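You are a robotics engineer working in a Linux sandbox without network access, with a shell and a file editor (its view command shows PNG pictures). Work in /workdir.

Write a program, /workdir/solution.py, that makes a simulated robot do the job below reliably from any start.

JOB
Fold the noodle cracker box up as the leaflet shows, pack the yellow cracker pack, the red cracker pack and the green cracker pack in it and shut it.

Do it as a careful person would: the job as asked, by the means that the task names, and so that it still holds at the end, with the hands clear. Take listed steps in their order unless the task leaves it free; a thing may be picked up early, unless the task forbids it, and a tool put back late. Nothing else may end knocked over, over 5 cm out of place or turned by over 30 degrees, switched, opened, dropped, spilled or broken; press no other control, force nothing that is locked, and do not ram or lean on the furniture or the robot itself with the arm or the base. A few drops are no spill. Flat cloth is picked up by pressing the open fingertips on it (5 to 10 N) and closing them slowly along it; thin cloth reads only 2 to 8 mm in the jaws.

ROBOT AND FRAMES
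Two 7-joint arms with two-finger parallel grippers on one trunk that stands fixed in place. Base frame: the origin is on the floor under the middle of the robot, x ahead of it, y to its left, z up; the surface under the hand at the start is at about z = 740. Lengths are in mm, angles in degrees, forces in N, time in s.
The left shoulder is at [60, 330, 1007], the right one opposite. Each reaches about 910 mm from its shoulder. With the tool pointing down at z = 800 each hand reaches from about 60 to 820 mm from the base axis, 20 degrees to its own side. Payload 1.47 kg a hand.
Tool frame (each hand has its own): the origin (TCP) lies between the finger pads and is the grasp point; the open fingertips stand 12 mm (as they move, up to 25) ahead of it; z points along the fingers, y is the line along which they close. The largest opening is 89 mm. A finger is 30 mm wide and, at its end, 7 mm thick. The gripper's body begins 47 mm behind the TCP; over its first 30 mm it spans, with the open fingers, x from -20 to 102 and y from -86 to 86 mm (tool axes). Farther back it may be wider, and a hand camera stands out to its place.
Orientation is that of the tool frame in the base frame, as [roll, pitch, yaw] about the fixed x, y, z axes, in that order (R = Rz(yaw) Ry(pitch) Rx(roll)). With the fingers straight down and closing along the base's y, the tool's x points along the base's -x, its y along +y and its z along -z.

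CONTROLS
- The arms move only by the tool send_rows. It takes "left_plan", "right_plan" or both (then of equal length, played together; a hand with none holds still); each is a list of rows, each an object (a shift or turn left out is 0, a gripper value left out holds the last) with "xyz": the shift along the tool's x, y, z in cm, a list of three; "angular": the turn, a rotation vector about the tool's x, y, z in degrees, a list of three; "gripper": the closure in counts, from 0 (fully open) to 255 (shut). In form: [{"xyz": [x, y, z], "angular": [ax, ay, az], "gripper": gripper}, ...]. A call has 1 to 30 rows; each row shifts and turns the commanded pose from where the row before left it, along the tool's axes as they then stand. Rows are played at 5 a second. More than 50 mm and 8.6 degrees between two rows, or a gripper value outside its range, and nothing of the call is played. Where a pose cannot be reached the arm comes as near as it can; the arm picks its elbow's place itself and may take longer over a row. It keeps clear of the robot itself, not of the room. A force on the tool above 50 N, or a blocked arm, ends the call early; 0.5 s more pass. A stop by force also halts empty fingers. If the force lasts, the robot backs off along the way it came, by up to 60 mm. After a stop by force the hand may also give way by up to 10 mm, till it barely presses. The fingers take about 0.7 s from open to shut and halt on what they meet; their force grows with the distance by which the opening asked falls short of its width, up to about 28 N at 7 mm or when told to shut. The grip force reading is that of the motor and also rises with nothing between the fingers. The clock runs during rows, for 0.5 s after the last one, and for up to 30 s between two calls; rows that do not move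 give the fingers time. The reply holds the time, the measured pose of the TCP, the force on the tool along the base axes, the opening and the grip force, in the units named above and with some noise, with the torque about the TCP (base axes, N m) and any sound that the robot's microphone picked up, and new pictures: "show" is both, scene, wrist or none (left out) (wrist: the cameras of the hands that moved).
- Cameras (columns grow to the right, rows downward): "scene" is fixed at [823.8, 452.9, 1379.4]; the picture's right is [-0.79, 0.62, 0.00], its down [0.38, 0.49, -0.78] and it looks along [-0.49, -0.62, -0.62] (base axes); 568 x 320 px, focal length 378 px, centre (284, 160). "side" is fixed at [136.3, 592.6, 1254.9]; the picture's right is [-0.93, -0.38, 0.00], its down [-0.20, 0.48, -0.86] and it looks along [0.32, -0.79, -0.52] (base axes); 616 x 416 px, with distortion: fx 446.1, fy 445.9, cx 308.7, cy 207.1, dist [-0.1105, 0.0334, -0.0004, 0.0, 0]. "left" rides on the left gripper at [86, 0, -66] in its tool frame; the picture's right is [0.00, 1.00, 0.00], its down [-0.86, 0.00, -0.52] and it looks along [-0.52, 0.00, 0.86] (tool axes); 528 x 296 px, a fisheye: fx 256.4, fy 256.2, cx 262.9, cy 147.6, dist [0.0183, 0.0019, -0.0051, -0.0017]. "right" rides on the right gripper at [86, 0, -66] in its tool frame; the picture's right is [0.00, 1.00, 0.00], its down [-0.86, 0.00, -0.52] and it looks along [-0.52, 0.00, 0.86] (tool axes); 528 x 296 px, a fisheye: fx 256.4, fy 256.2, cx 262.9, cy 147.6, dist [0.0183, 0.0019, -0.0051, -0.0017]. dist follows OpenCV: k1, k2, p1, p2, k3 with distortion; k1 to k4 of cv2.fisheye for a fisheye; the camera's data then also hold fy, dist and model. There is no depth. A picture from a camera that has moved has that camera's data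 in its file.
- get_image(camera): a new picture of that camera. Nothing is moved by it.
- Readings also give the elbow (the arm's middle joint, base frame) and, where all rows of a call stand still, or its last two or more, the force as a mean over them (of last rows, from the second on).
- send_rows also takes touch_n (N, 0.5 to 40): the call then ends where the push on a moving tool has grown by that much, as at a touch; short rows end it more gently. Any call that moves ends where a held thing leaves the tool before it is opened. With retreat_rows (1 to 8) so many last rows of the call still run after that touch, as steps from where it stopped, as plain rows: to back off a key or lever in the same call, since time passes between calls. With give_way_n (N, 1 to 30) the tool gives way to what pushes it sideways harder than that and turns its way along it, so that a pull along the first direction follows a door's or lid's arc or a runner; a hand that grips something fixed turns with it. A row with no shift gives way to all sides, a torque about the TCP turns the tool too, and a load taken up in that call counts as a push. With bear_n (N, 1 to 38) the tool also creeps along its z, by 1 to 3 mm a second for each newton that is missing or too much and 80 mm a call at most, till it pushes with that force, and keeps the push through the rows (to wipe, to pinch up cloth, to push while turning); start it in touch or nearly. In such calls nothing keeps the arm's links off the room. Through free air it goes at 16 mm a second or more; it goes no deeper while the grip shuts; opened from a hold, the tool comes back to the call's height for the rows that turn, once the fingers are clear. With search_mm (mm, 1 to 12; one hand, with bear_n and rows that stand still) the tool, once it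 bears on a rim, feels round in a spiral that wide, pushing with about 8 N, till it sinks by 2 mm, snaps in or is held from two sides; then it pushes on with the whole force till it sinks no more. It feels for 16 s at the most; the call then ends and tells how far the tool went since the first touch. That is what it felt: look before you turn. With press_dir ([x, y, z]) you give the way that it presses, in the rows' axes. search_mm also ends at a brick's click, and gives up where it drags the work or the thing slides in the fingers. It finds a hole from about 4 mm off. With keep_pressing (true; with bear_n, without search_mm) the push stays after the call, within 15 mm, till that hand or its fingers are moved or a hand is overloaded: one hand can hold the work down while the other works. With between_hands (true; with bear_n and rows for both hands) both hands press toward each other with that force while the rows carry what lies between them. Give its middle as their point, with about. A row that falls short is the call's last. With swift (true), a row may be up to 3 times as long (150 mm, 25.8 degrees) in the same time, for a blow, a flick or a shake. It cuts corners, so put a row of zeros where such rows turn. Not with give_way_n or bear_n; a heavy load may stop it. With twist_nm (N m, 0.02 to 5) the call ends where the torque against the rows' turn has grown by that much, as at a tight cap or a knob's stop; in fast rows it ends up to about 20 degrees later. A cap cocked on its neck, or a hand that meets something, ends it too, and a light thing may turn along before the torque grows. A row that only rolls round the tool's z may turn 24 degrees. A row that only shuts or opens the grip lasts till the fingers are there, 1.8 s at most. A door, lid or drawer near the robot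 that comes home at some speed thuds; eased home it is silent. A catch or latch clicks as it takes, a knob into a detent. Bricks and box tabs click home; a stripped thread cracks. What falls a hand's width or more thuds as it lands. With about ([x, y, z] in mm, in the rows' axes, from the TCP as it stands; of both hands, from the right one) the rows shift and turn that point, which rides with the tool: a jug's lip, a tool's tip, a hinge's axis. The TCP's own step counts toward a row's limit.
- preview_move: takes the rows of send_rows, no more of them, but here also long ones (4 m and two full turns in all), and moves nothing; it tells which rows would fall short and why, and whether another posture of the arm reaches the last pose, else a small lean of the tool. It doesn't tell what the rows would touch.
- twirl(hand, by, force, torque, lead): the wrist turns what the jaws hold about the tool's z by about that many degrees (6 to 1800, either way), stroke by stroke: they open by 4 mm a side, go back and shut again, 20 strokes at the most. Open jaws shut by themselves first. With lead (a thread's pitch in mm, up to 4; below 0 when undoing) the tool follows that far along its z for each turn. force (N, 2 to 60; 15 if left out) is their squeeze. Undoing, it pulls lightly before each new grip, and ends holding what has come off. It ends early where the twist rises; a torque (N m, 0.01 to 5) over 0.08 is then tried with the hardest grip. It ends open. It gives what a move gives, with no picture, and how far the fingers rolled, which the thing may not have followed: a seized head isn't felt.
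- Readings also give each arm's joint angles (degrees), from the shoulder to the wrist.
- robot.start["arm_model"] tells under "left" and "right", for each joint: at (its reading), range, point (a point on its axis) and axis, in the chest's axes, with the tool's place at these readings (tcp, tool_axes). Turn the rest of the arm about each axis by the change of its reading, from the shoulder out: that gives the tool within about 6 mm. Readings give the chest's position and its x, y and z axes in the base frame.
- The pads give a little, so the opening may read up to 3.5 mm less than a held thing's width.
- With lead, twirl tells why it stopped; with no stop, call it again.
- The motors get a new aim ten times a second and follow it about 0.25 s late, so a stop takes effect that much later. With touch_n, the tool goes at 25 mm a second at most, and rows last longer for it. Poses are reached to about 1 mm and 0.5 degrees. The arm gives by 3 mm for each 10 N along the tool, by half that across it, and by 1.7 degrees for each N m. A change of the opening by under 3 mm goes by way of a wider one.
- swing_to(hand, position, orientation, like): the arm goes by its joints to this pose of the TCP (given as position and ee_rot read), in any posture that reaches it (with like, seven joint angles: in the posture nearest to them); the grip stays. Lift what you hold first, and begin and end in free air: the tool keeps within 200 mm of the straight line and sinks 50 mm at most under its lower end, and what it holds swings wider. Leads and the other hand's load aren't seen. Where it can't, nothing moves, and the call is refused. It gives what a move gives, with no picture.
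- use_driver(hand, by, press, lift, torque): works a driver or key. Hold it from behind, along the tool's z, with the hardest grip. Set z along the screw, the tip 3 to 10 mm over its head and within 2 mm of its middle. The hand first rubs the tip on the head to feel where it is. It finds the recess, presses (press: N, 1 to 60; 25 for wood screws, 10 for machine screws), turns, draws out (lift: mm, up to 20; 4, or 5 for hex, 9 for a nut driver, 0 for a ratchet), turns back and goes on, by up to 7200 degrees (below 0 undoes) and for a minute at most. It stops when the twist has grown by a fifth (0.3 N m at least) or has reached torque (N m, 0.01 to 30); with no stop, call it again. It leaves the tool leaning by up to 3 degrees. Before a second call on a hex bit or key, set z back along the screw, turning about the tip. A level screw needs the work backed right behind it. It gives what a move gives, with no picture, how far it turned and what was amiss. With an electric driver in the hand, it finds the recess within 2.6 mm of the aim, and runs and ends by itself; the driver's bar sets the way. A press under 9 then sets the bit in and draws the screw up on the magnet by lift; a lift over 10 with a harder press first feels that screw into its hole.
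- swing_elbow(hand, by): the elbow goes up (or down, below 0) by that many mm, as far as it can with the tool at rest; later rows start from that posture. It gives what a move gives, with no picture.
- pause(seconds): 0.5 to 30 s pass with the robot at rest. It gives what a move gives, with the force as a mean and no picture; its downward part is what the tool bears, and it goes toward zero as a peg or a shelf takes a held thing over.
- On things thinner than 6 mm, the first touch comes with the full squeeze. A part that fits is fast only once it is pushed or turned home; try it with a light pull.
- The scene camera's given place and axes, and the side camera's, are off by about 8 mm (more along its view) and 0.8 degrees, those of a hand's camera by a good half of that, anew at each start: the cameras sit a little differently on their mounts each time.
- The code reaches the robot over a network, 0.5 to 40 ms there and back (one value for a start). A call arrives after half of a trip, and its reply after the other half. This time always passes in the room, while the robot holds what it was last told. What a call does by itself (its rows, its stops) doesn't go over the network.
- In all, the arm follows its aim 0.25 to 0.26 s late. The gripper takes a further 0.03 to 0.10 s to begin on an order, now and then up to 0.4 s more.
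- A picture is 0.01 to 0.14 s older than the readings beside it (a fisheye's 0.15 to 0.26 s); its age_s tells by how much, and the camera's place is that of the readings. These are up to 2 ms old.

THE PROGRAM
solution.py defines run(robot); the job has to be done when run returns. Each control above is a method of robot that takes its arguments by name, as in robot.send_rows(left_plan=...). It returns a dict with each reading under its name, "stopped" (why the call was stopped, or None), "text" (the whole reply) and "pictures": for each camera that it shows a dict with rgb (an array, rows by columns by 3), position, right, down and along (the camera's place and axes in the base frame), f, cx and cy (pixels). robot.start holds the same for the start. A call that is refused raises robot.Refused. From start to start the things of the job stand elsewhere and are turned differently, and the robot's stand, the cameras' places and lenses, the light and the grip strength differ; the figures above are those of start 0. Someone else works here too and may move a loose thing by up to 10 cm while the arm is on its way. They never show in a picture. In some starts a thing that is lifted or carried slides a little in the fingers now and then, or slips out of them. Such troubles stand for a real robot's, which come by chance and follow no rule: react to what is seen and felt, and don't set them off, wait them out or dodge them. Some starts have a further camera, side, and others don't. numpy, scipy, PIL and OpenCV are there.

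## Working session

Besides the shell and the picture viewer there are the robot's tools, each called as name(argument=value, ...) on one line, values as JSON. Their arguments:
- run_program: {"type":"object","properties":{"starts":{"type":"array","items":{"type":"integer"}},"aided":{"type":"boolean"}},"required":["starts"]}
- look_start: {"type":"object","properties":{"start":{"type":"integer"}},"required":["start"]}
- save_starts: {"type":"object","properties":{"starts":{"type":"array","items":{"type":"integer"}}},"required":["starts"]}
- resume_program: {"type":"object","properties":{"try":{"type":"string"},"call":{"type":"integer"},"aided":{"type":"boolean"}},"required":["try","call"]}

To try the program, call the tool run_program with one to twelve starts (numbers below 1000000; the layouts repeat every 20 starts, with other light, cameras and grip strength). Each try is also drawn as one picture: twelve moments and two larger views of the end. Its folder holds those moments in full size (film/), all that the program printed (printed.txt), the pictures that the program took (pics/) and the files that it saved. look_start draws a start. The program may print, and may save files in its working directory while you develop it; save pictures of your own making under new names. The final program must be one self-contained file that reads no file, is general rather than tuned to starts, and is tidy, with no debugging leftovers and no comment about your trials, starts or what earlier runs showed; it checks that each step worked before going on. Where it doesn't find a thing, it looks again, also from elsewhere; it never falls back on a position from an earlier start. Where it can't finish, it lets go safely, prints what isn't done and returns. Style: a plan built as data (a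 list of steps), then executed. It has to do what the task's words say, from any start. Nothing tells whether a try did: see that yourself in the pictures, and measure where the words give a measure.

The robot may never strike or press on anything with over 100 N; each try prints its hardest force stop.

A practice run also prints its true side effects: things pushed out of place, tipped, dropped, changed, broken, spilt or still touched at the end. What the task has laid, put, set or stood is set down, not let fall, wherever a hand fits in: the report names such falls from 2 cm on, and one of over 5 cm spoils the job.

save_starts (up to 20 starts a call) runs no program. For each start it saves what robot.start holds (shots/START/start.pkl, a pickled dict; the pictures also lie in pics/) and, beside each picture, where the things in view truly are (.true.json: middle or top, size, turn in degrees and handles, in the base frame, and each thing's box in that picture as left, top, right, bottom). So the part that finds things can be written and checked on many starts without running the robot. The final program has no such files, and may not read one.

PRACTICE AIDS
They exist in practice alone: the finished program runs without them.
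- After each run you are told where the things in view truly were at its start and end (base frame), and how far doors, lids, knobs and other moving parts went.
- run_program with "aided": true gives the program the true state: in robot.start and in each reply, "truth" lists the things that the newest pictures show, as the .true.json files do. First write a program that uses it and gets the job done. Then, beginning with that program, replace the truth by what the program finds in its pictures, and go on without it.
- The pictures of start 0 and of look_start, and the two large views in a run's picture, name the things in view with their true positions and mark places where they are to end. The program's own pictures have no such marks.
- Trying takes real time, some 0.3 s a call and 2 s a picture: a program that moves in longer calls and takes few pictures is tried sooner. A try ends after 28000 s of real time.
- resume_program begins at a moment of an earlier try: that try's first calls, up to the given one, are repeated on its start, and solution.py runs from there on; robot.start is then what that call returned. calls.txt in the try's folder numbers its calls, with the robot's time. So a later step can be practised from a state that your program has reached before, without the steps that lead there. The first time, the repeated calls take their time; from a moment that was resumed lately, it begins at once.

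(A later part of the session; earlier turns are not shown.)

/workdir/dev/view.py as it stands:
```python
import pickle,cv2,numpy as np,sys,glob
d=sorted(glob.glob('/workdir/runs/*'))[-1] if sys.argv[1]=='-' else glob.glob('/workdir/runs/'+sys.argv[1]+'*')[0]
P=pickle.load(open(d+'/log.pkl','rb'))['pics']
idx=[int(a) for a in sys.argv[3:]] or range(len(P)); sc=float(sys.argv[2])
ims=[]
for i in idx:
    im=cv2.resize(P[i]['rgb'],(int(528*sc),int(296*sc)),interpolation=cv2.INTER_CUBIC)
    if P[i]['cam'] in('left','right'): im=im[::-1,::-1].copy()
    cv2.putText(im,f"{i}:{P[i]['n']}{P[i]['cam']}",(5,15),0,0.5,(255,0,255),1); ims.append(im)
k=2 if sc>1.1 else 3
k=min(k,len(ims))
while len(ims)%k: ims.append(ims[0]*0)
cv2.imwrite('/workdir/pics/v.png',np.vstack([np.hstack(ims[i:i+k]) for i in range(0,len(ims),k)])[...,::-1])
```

View /workdir/pics/v.png

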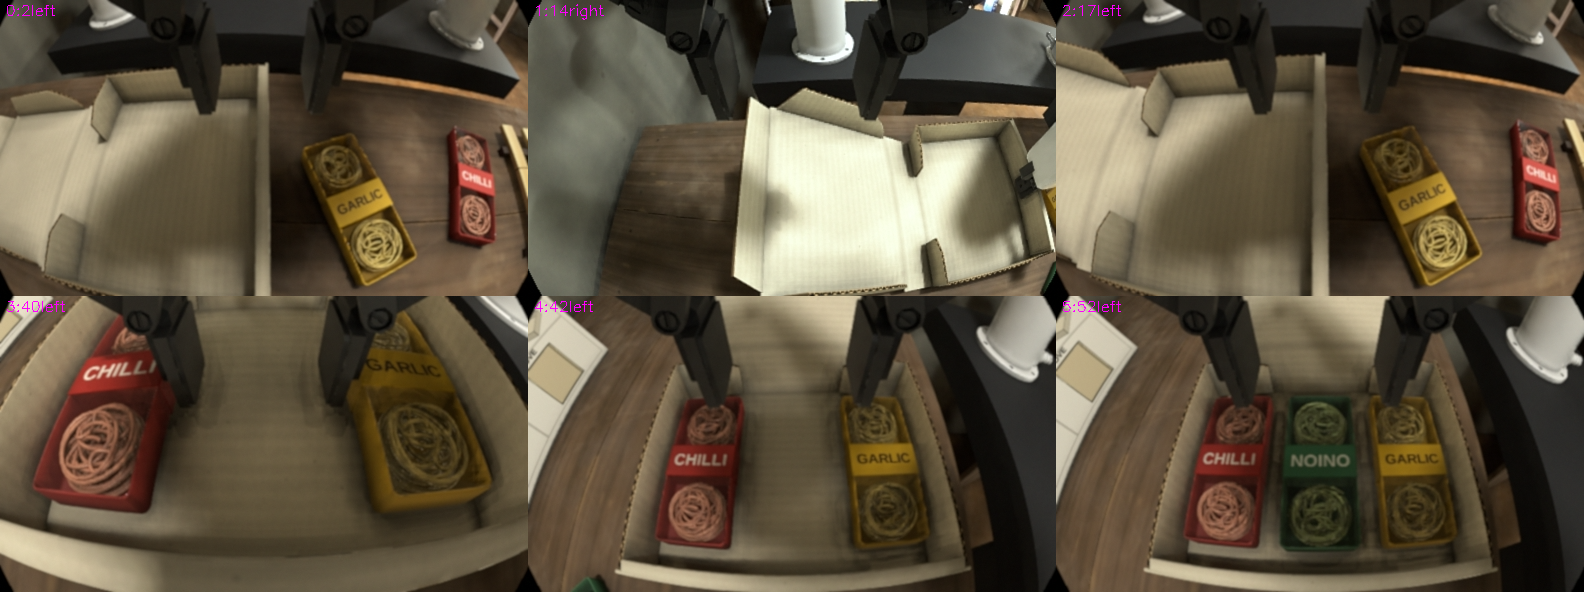

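```bash
cd /workdir; ls dev; cat dev/base.py
```

```text
base.py
cam.py
e1.py
e10.py
e11.py
e12.py
e13.py
e14.py
e15.py
e16.py
e17.py
e2.py
e3.py
e4.py
e5.py
e6.py
e7.py
e8.py
e9.py
h.py
maps.py
maps2.py
prims.py
view.py
import numpy as np, cv2, json, pickle, os, re
from scipy.spatial.transform import Rotation as Rot
np.set_printoptions(suppress=True, precision=1, linewidth=200)
HANDS=('left','right')
def V(*a): return np.array(a,float)
def unit(v): v=np.asarray(v,float); return v/np.linalg.norm(v)
def Rrpy(r): return Rot.from_euler('xyz', r, degrees=True).as_matrix()
def rpy(R): return [float(v) for v in Rot.from_matrix(R).as_euler('xyz', degrees=True)]
def rot(axis, deg): return Rot.from_rotvec(unit(axis)*np.radians(deg)).as_matrix()
def RZ(d): return rot([0,0,1],d)
def rv(R): return Rot.from_matrix(R).as_rotvec()
def Rv(v): return Rot.from_rotvec(v).as_matrix()
def sin(d): return np.sin(np.radians(d))
def cos(d): return np.cos(np.radians(d))
FLIP=np.diag([1.,-1,-1])   # fingers down, camera toward +x
def ori(cam, lean=(0,0)):
    """camera azimuth; lean = direction*degrees in which the hand's body leans"""
    return Rv(np.radians([-lean[1],lean[0],0]))@RZ(cam)@FLIP
def split(R):
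    u=-R[:,2]; h=np.hypot(u[0],u[1]); a=np.degrees(np.arctan2(h,u[2]))
    lean=u[:2]/max(h,1e-9)*a
    x=Rv(np.radians([-lean[1],lean[0],0])).T@R[:,0]
    return np.degrees(np.arctan2(x[1],x[0])),lean
def tipz(w): return 24.6-54.4+np.sqrt(55**2-(w/2-8.5)**2)
def counts(w): return int(np.clip(round((88.7-w)/0.348),0,255))
LOG=open('log.txt','a')
def say(*a): print(*a,file=LOG,flush=True)
SH={'left':V(60,330),'right':V(60,-330)}
NAMES=['right side','left side','right front ear','left front ear','front wall','wall top','inner wall','right back ear','left back ear','back wall','lid','right lid wing','left lid wing','lid flap']
SHORT=['RS','LS','RFE','LFE','FW','WT','IW','RBE','LBE','BW','LID','RW','LW','FL']
KNOWN=('stopped','text','clock','chest position','chest axes','truth','pictures','arm_model','taken')
class Kin:
    def __init__(s,m,chest):
        s.at=V(*m['at']); s.pt=np.array(m['point'])+chest; s.ax=np.array(m['axis']); s.rng=np.array(m['range'])
        s.tcp=V(*m['tcp'])+chest; s.R=np.array(m['tool_axes']).T
    def fk(s,q):
        R=np.eye(3); t=np.zeros(3); pts=[]; axs=[]
        for p,a,d in zip(s.pt,s.ax,q-s.at):
            pts.append(R@p+t); axs.append(R@a); Q=rot(a,d); t=t+R@(p-Q@p); R=R@Q
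        return R@s.tcp+t,R@s.R,np.array(pts),np.array(axs)
    def ik(s,p,R,j3=0,q=None):
        if q is None:
            q=V(0,10,j3,110,0,70,0); d=(p-R[:,2]*247-s.pt[0]); q[0]=np.degrees(np.arctan2(d[1],d[0]))*np.sign(s.ax[0][2])-j3
            R0=s.fk(q)[1]; q[6]=((split(R)[0]-split(R0)[0]+180)%360-180)*np.sign(s.ax[6][2])
        q=q.copy()
        for i in range(60):
            t,Rq,pts,axs=s.fk(q); e=np.r_[p-t,rv(R@Rq.T)*300]
            if np.linalg.norm(e)<0.05: break
            J=np.hstack([np.cross(axs,t-pts),axs*300]).T; J[:,2]=0
            dq=np.degrees(J.T@np.linalg.solve(J@J.T+100*np.eye(6),e)); q+=dq*min(1,15/abs(dq).max())
            q[6]=(q[6]+180)%360-180; q[:6]=np.clip(q[:6],s.rng[:6,0],s.rng[:6,1])
        return q,float(np.linalg.norm(e))
class Bot:
    def __init__(s, robot):
        s.r=robot; s.n=0; s.both=False; s.truth={}; s.pics=[]; s.hist=[]
        s.o=V(0,0,740); s.B=np.eye(3); s.w={}
        s.take(robot.start)
        st=robot.start if 'arm_model' in robot.start else pickle.load(open('/workdir/shots/2/start.pkl','rb'))
        s.kin={h:Kin(st['arm_model'][h],V(*st['chest position'])) for h in HANDS}
        s.cp={h:s.p[h].copy() for h in HANDS}; s.cR={h:s.R[h].copy() for h in HANDS}
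        s.cw={h:s.w[h] for h in HANDS}
    def take(s, rep):
        for t in rep.get('truth',[]): s.truth[t['name'].replace('noodle cracker ','').replace('box ','')]=t
        s.fresh={t['name'].replace('noodle cracker ','').replace('box ','') for t in rep.get('truth',[])}
        if 'left_position' not in rep: return
        s.last=rep
        s.p={h:V(*rep[h+'_position']) for h in HANDS}
        s.R={h:Rrpy(rep[h+'_ee_rot']) for h in HANDS}
        s.w={h:rep[h+'_grip_width'] for h in HANDS}
        s.F={h:V(*rep.get(h+'_mean force',rep[h+'_wrist_force'])) for h in HANDS}
    def frame(s,x,y,a): s.o=V(x,y,740); s.B=RZ(a)
    def true_frame(s):
        t=s.truth['box']; s.frame(t['centre'][0],t['centre'][1],(t['yaw']%360)-180)
    def tip(s,h): return s.B.T@(s.p[h]+s.R[h][:,2]*tipz(s.w[h])-s.o)
    def ctip(s,h): return s.B.T@(s.cp[h]+s.cR[h][:,2]*tipz(s.cw[h])-s.o)
    def ang(s,n): return s.truth.get(n,{}).get('now')
    def show(s,tag,hands=HANDS):
        t=s.truth.get('box'); line=f"{s.n:3d} {s.last.get('clock',0):4.0f}s {tag:8s}"
        for h in hands: line+=f" {h[0].upper()}{s.tip(h)} F{s.B.T@s.F[h]} w{s.w[h]:.0f}"
        if t: line+=f" box{s.B.T@(V(*t['centre'])-s.o)}{(t['yaw']%360)-180-np.degrees(rv(s.B)[2]):.0f}/{t['tilt']}"
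        line+=' '+' '.join(f"{k}{'=' if n in s.fresh else '?'}{s.ang(n):.0f}" for n,k in zip(NAMES,SHORT) if abs(s.ang(n) or 0)>0.6)
        for k in s.last:
            if 'out of reach' in k or 'short' in k: line+=' REACH:'+str(s.last[k])[:60]
        if s.last.get('stopped'): line+=' STOP:'+s.last['stopped'][11:45]
        for k in s.last:
            if 'sound' in k or 'hear' in k or k not in KNOWN and k.split('_')[0] not in HANDS and 'allow' not in k and 'stop' not in k and 'reach' not in k: line+=f' {k}:{s.last[k]}'
        say(line)
    def call(s,name,**kw):
        rep=getattr(s.r,name)(**kw); s.n+=1; s.take(rep); s.hist.append({k:v for k,v in rep.items() if k!='pictures'}); return rep
    def pic(s,cam):
        rep=s.call('get_image',camera=cam); p=rep['pictures'][cam]; s.pics.append(dict(p,n=s.n,cam=cam,truth=rep.get('truth'))); return p
    def wait(s,t=0.5): return s.call('pause',seconds=t)
    def world(s,way):
        """way: tip (box frame), R (box frame), width"""
        t,R,w=way; R=s.B@R
        return s.o+s.B@V(*t)-R[:,2]*tipz(w),R,w
    def cur(s,h): return (s.ctip(h),s.B.T@s.cR[h],s.cw[h])
    def azim(s,h,p,R):
        c,lean=split(R); d=(p-R[:,2]*247)[:2]-SH[h]; d=np.degrees(np.arctan2(d[1],d[0]))
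        return (c-d+180)%360-180+d,lean
    def swing(s,h,way,j3=0):
        p,R,w=s.world(way); q,err=s.kin[h].ik(p,R,j3)
        if abs(w-s.cw[h])>1: s.call('send_rows',**{h+'_plan':[{'gripper':counts(w) if w>0 else 255}]}); s.cw[h]=w
        s.call('swing_to',hand=h,position=[float(v) for v in p],orientation=rpy(R),like=[float(v) for v in q])
        s.cp[h],s.cR[h]=p,R; s.show('swing',(h,)); say('    q',V(*s.last[h+'_joint angles']),'want',q,round(err,1))
    def dense(s,h,ways,step,astep):
        out=[]; p0,R0,w0=s.cp[h],s.cR[h],s.cw[h]
        for way in ways:
            p1,R1,w1=s.world(way)
            big=np.linalg.norm(rv(R0.T@R1))>0.9
            c0,l0=s.azim(h,p0,R0); c1,l1=s.azim(h,p1,R1)
            if not big: c1=c0+(c1-c0+180)%360-180
            a=abs(c1-c0)+np.linalg.norm(l1-l0) if big else np.degrees(np.linalg.norm(rv(R0.T@R1)))*1.05
            n=max(1,int(np.ceil(max(np.linalg.norm(p1-p0)/step,a/astep)-1e-6)))
            t0=p0+R0[:,2]*tipz(w0); t1=p1+R1[:,2]*tipz(w1)
            seg=[]
            for i in range(1,n+1):
                u=i/n; R=ori(c0+(c1-c0)*u,l0+(l1-l0)*u); w=w0+(w1-w0)*u
                seg.append((t0+(t1-t0)*u-R[:,2]*tipz(w),R,w))
            out.append(seg); p0,R0,w0=p1,R1,w1
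        return out
    def go(s,tag='',left=None,right=None,step=40,astep=8,settle=0,sync=False,**kw):
        plans={h:w for h,w in (('left',left),('right',right)) if w is not None}
        poses={h:sum(s.dense(h,w,step,astep),[]) for h,w in plans.items()}
        n=max(len(p) for p in poses.values())+settle
        for h in poses: poses[h]+=[poses[h][-1]]*(n-len(poses[h]))
        k=0; again=0
        while k<n:
            args={}
            for h in poses:
                p0,R0,w0=s.cp[h],s.cR[h],s.cw[h]; rows=[]
                for p,R,w in poses[h][k:k+30]:
                    row={'xyz':[float(v) for v in R0.T@(p-p0)/10],'angular':[float(v) for v in np.degrees(rv(R0.T@R))]}
                    if abs(w-w0)>1e-6: row['gripper']=counts(w) if w>0 else 255
                    rows.append(row); p0,R0,w0=p,R,w
                args[h+'_plan']=rows
            rep=s.call('send_rows',**args,**kw); done=min(n,k+30)
            if rep['stopped']:
                m=re.search(r'row (\d+)',rep['stopped']); done=k+(int(m.group(1)) if m else 1)
            for h in poses:
                s.cp[h],s.cR[h],s.cw[h]=poses[h][min(done,n)-1]
                if rep['stopped']: s.cp[h],s.cR[h]=s.p[h].copy(),s.R[h].copy()
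            k=done
            if rep['stopped']:
                if 'held thing' in rep['stopped'] and again<4: again+=1; k=done-1; say('    (held-thing stop, going on)')
                else: break
        if sync:
            for h in poses: s.cp[h],s.cR[h]=s.p[h].copy(),s.R[h].copy()
        if tag: s.show(tag,tuple(poses) if not s.both else HANDS)
        return rep
    def at(s,tag,**kw):
        s.go('',settle=1,sync=True,**kw); s.go(tag,**{h:kw[h][-1:] for h in HANDS if h in kw})
    def hold(s,h,pt,R,N=24,w=0):
        low=14.5*abs(R[2,0])+(w/2+5)*abs(R[2,1])
        s.at('',**{h:[(V(*pt)+V(0,0,low+25),R,w),(V(*pt)+V(0,0,low+5),R,w)]})
        d=s.p[h][:2]-SH[h]; d=-s.cR[h].T@V(*unit(d),0)*N*0.14/10/5
        s.call('send_rows',**{h+'_plan':[{}]*2+[{'xyz':[float(v) for v in d]}]*5+[{}]*3},bear_n=N,keep_pressing=True,press_dir=[float(v) for v in -R[2]])
        s.cp[h],s.cR[h]=s.p[h].copy(),s.R[h].copy(); s.show('hold',(h,))
    def up(s,h,dz,**kw):
        t,R,w=s.cur(h); return s.go('',**{h:[(t+V(0,0,dz),R,w)]},sync=True,**kw)
    def save(s): pickle.dump({'pics':s.pics,'hist':s.hist},open('log.pkl','wb'))
def pad(pt,R,w,toward):
    """way whose finger with its pad facing `toward` has its tip's pad edge at pt"""
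    y=R[:,1]*np.sign(R[:,1]@V(*toward)); return (V(*pt)+y*w/2,R,w)
def run(robot):
    b=Bot(robot)
    try: main(b)
    except RuntimeError as e: say('FAILED',e)
    finally: b.save()
```

```bash
cd /workdir; cat dev/prims.py; cat dev/e17.py; cat r.sh
```

```text
Z=V(0,0,1); X=V(1,0,0); Y=V(0,1,0)
def drag(b,h,x,y,a,cam=0,at=(0,0),W=60):
    R=ori(cam); pt=V(*at,3)
    b.at('',**{h:[(pt+Z*30,R,W),(pt+Z*3,R,W)]})
    b.call('send_rows',**{h+'_plan':[{}]*6},bear_n=12); b.cp[h],b.cR[h]=b.p[h].copy(),b.R[h].copy(); b.show('press',(h,))
    t=b.ctip(h); b.frame(x,y,a)
    b.go('drag',**{h:[(t,R,W)]},step=8,astep=2.5,bear_n=12,sync=True)
    b.up(h,40)
def radial(b,h):
    d=b.p[h][:2]-SH[h]; return b.B.T@V(*unit(d),0)
def catch(b,h,o,out,L,cam,W=70,N=12,z0=0.3):
    R=ori(cam,3*out[:2]); P=lambda r,z:pad(o+out*r+Z*z,R,W,-out)
    zt=lambda:b.tip(h)[2]-(P(0,0)[0][2])
    b.at('',**{h:[P(L+7,25),P(L+7,3)]},step=25)
    b.at('low',**{h:[P(L+5,z0)]},step=3)
    r=L-4; k=-0.25*(radial(b,h)@out); z=z0+(z0-zt())+k*3
    for i in range(5):
        b.go('push',**{h:[P(r,z)]},step=3); f=(b.B.T@b.F[h])@out
        if f>N-2: break
        d=min(4,(N-f)/1.8); r-=d; z+=k*d+min(0.8,max(0,z0-zt()))
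    return P,r,z
def arc(b,h,P,r,z,L,angles,tag='arc'):
    b.go(tag,**{h:[P(L*cos(t)-(L-r)*cos(t/2),z+L*sin(t)) for t in angles]},step=5)
def lift(b,h,o,out,L,cam):
    for tries in range(4):
        if not any('pressing' in k for k in b.last): raise RuntimeError('hold lost')
        P,r,z=catch(b,h,o,out,L,cam,N=12 if tries!=1 else 10)
        arc(b,h,P,r,z,L,(4,8,14,20,28,35,42)+(() if tries else (50,)),f'arc{tries}')
        if tries and (b.B.T@b.F[h])@out>2.5: return P
        b.go('',**{h:[P(L-6,40),P(L+7,36)]}); b.true_frame()
    raise RuntimeError('lift')
def overfold(b,h,P,th,hold=3,d=0):
    b.go('up',**{h:[P(d+18,35),P(d-1.5,35)]},step=8)
    ways=[]
    for t in list(range(110,int(th)-10,20))+[th]: ways.append(P(d+34*cos(t),3+34*sin(t)))
    b.go('over',**{h:ways},step=8,settle=int(hold*5))
    b.go('off',**{h:[P(d-5,38),P(d+25,40),P(d+30,75)]},step=20)
def side(b,h,sg,cam,y):
    P=lift(b,h,V(sg*101.5,y,0),sg*X,48.3,cam)
    overfold(b,h,P,138)
def ear(b,h,sg,end,a,cam0,Wend=12):
    """sg: side (+1 far), end: +1 front, -1 back"""
    u=V(sg*cos(a),0,sin(a)); n=V(-sg*sin(a),0,cos(a)); p=V(0,end,0); o=V(sg*101.5,83.3*end,1.5); turn=sg*end
    def way(psi,W,hh=22,gap=0):
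        d=p*cos(psi)+n*sin(psi)
        A=o-25*p-n*(2+gap+15*cos(psi))+u*hh
        return (A+d*W/2,ori(cam0+turn*psi,(sg*(90-a),0)),W)
    b.at('',**{h:[way(-50,58,85,5),way(-50,58,60,5)]})
    b.go('ear',**{h:[way(-50,58,22,5),way(-25,56,22,3)]+[way(psi,W) for psi,W in ((0,57),(20,58),(45,56),(70,44),(90,Wend))]},step=12,settle=3)
    b.go('open',**{h:[way(90,Wend+4,40,1),way(90,Wend+4,85,1)]},step=20)

def AB(y,z,lean,W):
    """outer finger's pad tip at (y,z), hand leaning outward"""
    return pad((0,y,z),ori(0,(0,lean)),W,-Y)
def raise_front(b,h):
    def pin(t,W): 
        l=t/3; return (V(0,86.5+55.4*cos(t)-18*sin(l),1.5+55.4*sin(t)+18*cos(l)),ori(0,(0,-l)),W)
    b.at('',**{h:[(V(0,150,75),ori(0),60),(V(0,148,19.5),ori(0),60)]},step=20)
    b.go('pinch',**{h:[pin(0,30),pin(0,0)]},step=4,settle=2)
    b.go('pull',**{h:[pin(t,0) for t in (10,20,30,40,50,60)]},step=8)
    b.go('let go',**{h:[pin(45,0),pin(30,0),pin(30,70)]},step=8,settle=2)
    b.go('behind',**{h:[AB(148,55,3,70),AB(146,17,3,70)]},step=15)
    b.go('up',**{h:[AB(86.5+55.4*cos(t),55.4*sin(t)-9,3,70) for t in (28,36,44,52)]+[AB(108,37,3,70),AB(90.5,36,3,70)]},step=8)
def roll(b,h):
    b.go('lean',**{h:[AB(91.5,36,52,72)]},step=8)
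    for y,z,l,W in ((91.5,36,52,50),(91.5,35,36,39.5),(91,33,21,31.4),(90.5,30,7,22.7),(89.5,25.4,0,17.5),(88,24,0,10)):
        b.go('roll',**{h:[AB(y,z,l,W)]},step=4,astep=5)
        if b.F[h][2]>18: b.pic(h); raise RuntimeError('jam')
def crease(b,h,o,out,cam,th,hold=3,r=39):
    """press a standing wall over to th degrees, judged by the fingertip's height"""
    R=ori(cam,3*out[:2]); P=lambda x,z,W:pad(o+out*x+Z*z,R,W,-out)
    T=lambda t,W,dz=0:P(r*cos(t)+1.5*sin(t),1.5+r*sin(t)-1.5*cos(t)+dz,W)
    b.go('',**{h:[P(-1.5,36,70),T(110,50),T(125,34),T(140,30),T(th,30)]},step=6)
    dz=0; want=T(th,30)[0][2]
    for i in range(2):
        e=b.tip(h)[2]-want
        if e<1 or b.F[h][2]>33: break
        dz-=min(e,5); b.go('press',**{h:[T(th,30,dz)]},step=2)
    b.wait(hold); b.show('held',(h,))
    b.go('off',**{h:[T(140,30),T(115,34),P(0,40,50),P(25,42,60),P(30,75,60)]},step=15)
def rollway(phi,s,lean,yo=89.0,h3=(80.0,51.5)):
    T=V(h3[0]+s*cos(phi)+1.0*sin(phi),h3[1]+s*sin(phi)-1.0*cos(phi))
    W=(yo-T[0])/cos(lean); return AB(yo,T[1]-W*sin(lean),lean,W)
def lift_inner(b,h,x=0):
    o=V(x,141,0); L=47; done=False
    for tries in range(5):
        if not any('pressing' in k for k in b.last): raise RuntimeError('hold lost')
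        P,r,z=catch(b,h,o,Y,L,0,W=70)
        if done:
            arc(b,h,P,r,z,L,(4,8,14,20,28,35,42),'second')
            if (b.B.T@b.F[h])[1]>2.5: return P
        else:
            d=L-r
            for ts,want in (((4,8,14),14),((18,22),17),((26,30),19),((35,39),18),((44,48),0)):
                b.go('arc',**{h:[P((L-d)*cos(t),z+L*sin(t)-max(0,d-4)*0.7*sin(max(t-14,0))) for t in ts]},step=5)
                t=ts[-1]; c=(b.B.T@b.F[h])@V(0,cos(t),sin(t))
                if (b.B.T@b.F[h])[1]<2.5: break
                done=t>35
                if want: d+=np.clip((want-c)/1.6,-2,3)
        b.go('',**{h:[P(L-6,40),P(L+7,36)]}); b.true_frame()
    raise RuntimeError('lift')
def grab_front(b,h='left',x=0):
    b.at('',**{h:[((x,83,90),ori(0),40),((x,83,18),ori(0),40)]},step=25)
    b.go('grab',**{h:[((x,83,18),ori(0),0)]},settle=3,sync=True)
def drop_front(b,h='left'):
    t,R,w=b.cur(h); b.go('',**{h:[(t,R,40)]},settle=2); b.up(h,90)
def carry(b,x,y,a,h='left'):
    t,R,w=b.cur(h); b.frame(x,y,a); b.go('carry',**{h:[(t,R,w)]},step=15,astep=3)
def wing(b,h,o,out,L,cam,th,hold):
    P=lift2(b,h,o,out,L,cam,fine=True)
    b.go('up',**{h:[P(14,29),P(-1.5,29)]},step=8)
    R=ori(cam,3*out[:2]); Q=lambda x,z,W:pad(o+out*x+Z*z,R,W,-out); r=L-9
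    T=lambda t,W,dz=0:Q(r*cos(t)+1.5*sin(t),1.5+r*sin(t)-1.5*cos(t)+dz,W)
    ts=[t for t in (110,125,140,155) if t<th-5]+[th]
    b.go('over',**{h:[T(t,40) for t in ts]},step=6)
    dz=0; want=T(th,40)[0][2]
    for i in range(2 if th>140 else 0):
        e=b.tip(h)[2]-want
        if e<1 or b.F[h][2]>33: break
        dz-=min(e,5); b.go('press',**{h:[T(th,40,dz)]},step=2)
    if hold: b.wait(hold); b.show('held',(h,))
    b.go('off',**{h:[T(t,40) for t in (140,115) if t<th]+[Q(0,33,50),Q(30,34,60),Q(35,75,60)]},step=15)
def lift2(b,h,o,out,L,cam,C=15,fine=False):
    done=False
    for tries in range(5):
        if not any('pressing' in k for k in b.last): raise RuntimeError('hold lost')
        P,r,z=catch(b,h,o,out,L,cam,W=70,N=(C+1 if not done else 11))
        if done:
            arc(b,h,P,r,z,L,(4,8,14,20,28,35,42),'second')
            if (b.B.T@b.F[h])@out>2.5: return P
        else:
            d=L-r
            for ts in ((2,),(4,),(7,),(10,14),(18,22),(26,30),(35,39),(44,48)) if fine else ((3,6),(10,14,18),(22,26,30),(35,39,44,48)):
                b.go('arc',**{h:[P((L-d)*cos(t),z+L*sin(t)-max(0,d-4)*0.7*sin(max(t-14,0))) for t in ts]},step=5)
                t=ts[-1]; c=(b.B.T@b.F[h])@(out*cos(t)+Z*sin(t))
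                if (b.B.T@b.F[h])@out<2.5: break
                done=t>28
                d+=np.clip((C-c)/1.6,-2,3)
            else: return P
        b.go('',**{h:[P(L-6,40),P(L+7,36)]}); b.true_frame()
    raise RuntimeError('lift')
def raise_back(b,h='right'):
    def pin(t,W):
        l=t/6; return (V(0,-86.5-211.2*cos(t)+14*sin(l),1.5+211.2*sin(t)+14*cos(l)),ori(0,(0,l)),W)
    b.at('',**{h:[(V(0,-308,75),ori(0),60),(V(0,-308,15.5),ori(0),60)]},step=20)
    b.go('pinch',**{h:[pin(0,30),pin(0,0)]},step=4,settle=2)
    b.go('pull',**{h:[pin(t,0) for t in range(10,51,10)]},step=15)
    b.go('pull',**{h:[pin(t,0) for t in (60,70,80,87,93)]},step=15,settle=10)
    b.go('back',**{h:[pin(t,0) for t in (80,70,60,50)]},step=15)
    b.go('let go',**{h:[pin(50,60)]},settle=3); b.up(h,60)
def put(b,name,x,h='left'):
    t=b.truth[name+' cracker pack']; c=b.B.T@(V(*t['centre'])-b.o); c[2]=6
    a=(t['yaw']-np.degrees(rv(b.B)[2]))%180; a=min((a,a-180),key=lambda v:abs(v-45))
    R=ori(a); Q=ori(90)
    b.at('',**{h:[(c+Z*100,R,80),(c,R,80)]},step=30)
    b.go('grip',**{h:[(c,R,44)]},settle=4)
    b.go('lift',**{h:[(c+Z*62,R,44)]},settle=3)
    b.at('',**{h:[(V(x,-1.5,71),Q,44),(V(x,-1.5,14),Q,44)]},step=25)
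    b.go('set',**{h:[(V(x,-1.5,9),Q,44)]},step=3)
    b.go('',**{h:[(V(x,-1.5,9),Q,57)]},settle=3); b.up(h,90)
def main(b):
    b.true_frame(); b.cw['left']=0; b.cw['right']=60
    b.go('',left=[((0,83,120),ori(0),40)]); b.pic('left'); b.true_frame()
    grab_front(b); raise_back(b); b.pic('right'); drop_front(b); b.pic('left'); b.show('back'); b.true_frame()
    b.go('',right=[((0,-330,260),ori(0),0)])
    put(b,'yellow',-40); b.true_frame(); put(b,'red',40); b.true_frame()
    Q=ori(90); b.at('',left=[((0,-1.5,90),Q,0),((0,-1.5,9),Q,0)],step=25)
    b.go('spread',left=[((0,-1.5,9),Q,w) for w in (15,30,45,57)],settle=3); b.pic('left'); b.up('left',90); b.pic('left')
    put(b,'green',0); b.pic('left'); b.wait(); b.show('packed')
    for n in ('yellow','red','green'):
        t=b.truth[n+' cracker pack']; say(n,b.B.T@(V(*t['centre'])-b.o),t['yaw']-np.degrees(rv(b.B)[2]))
#!/bin/bash
cd /workdir; date +%T; cat $(ls -d runs/* | tail -1)/log.txt; tail -n 8 $(ls -d runs/* | tail -1)/printed.txt; python3 dev/view.py - ${1:-1.1} 2>/dev/null
```

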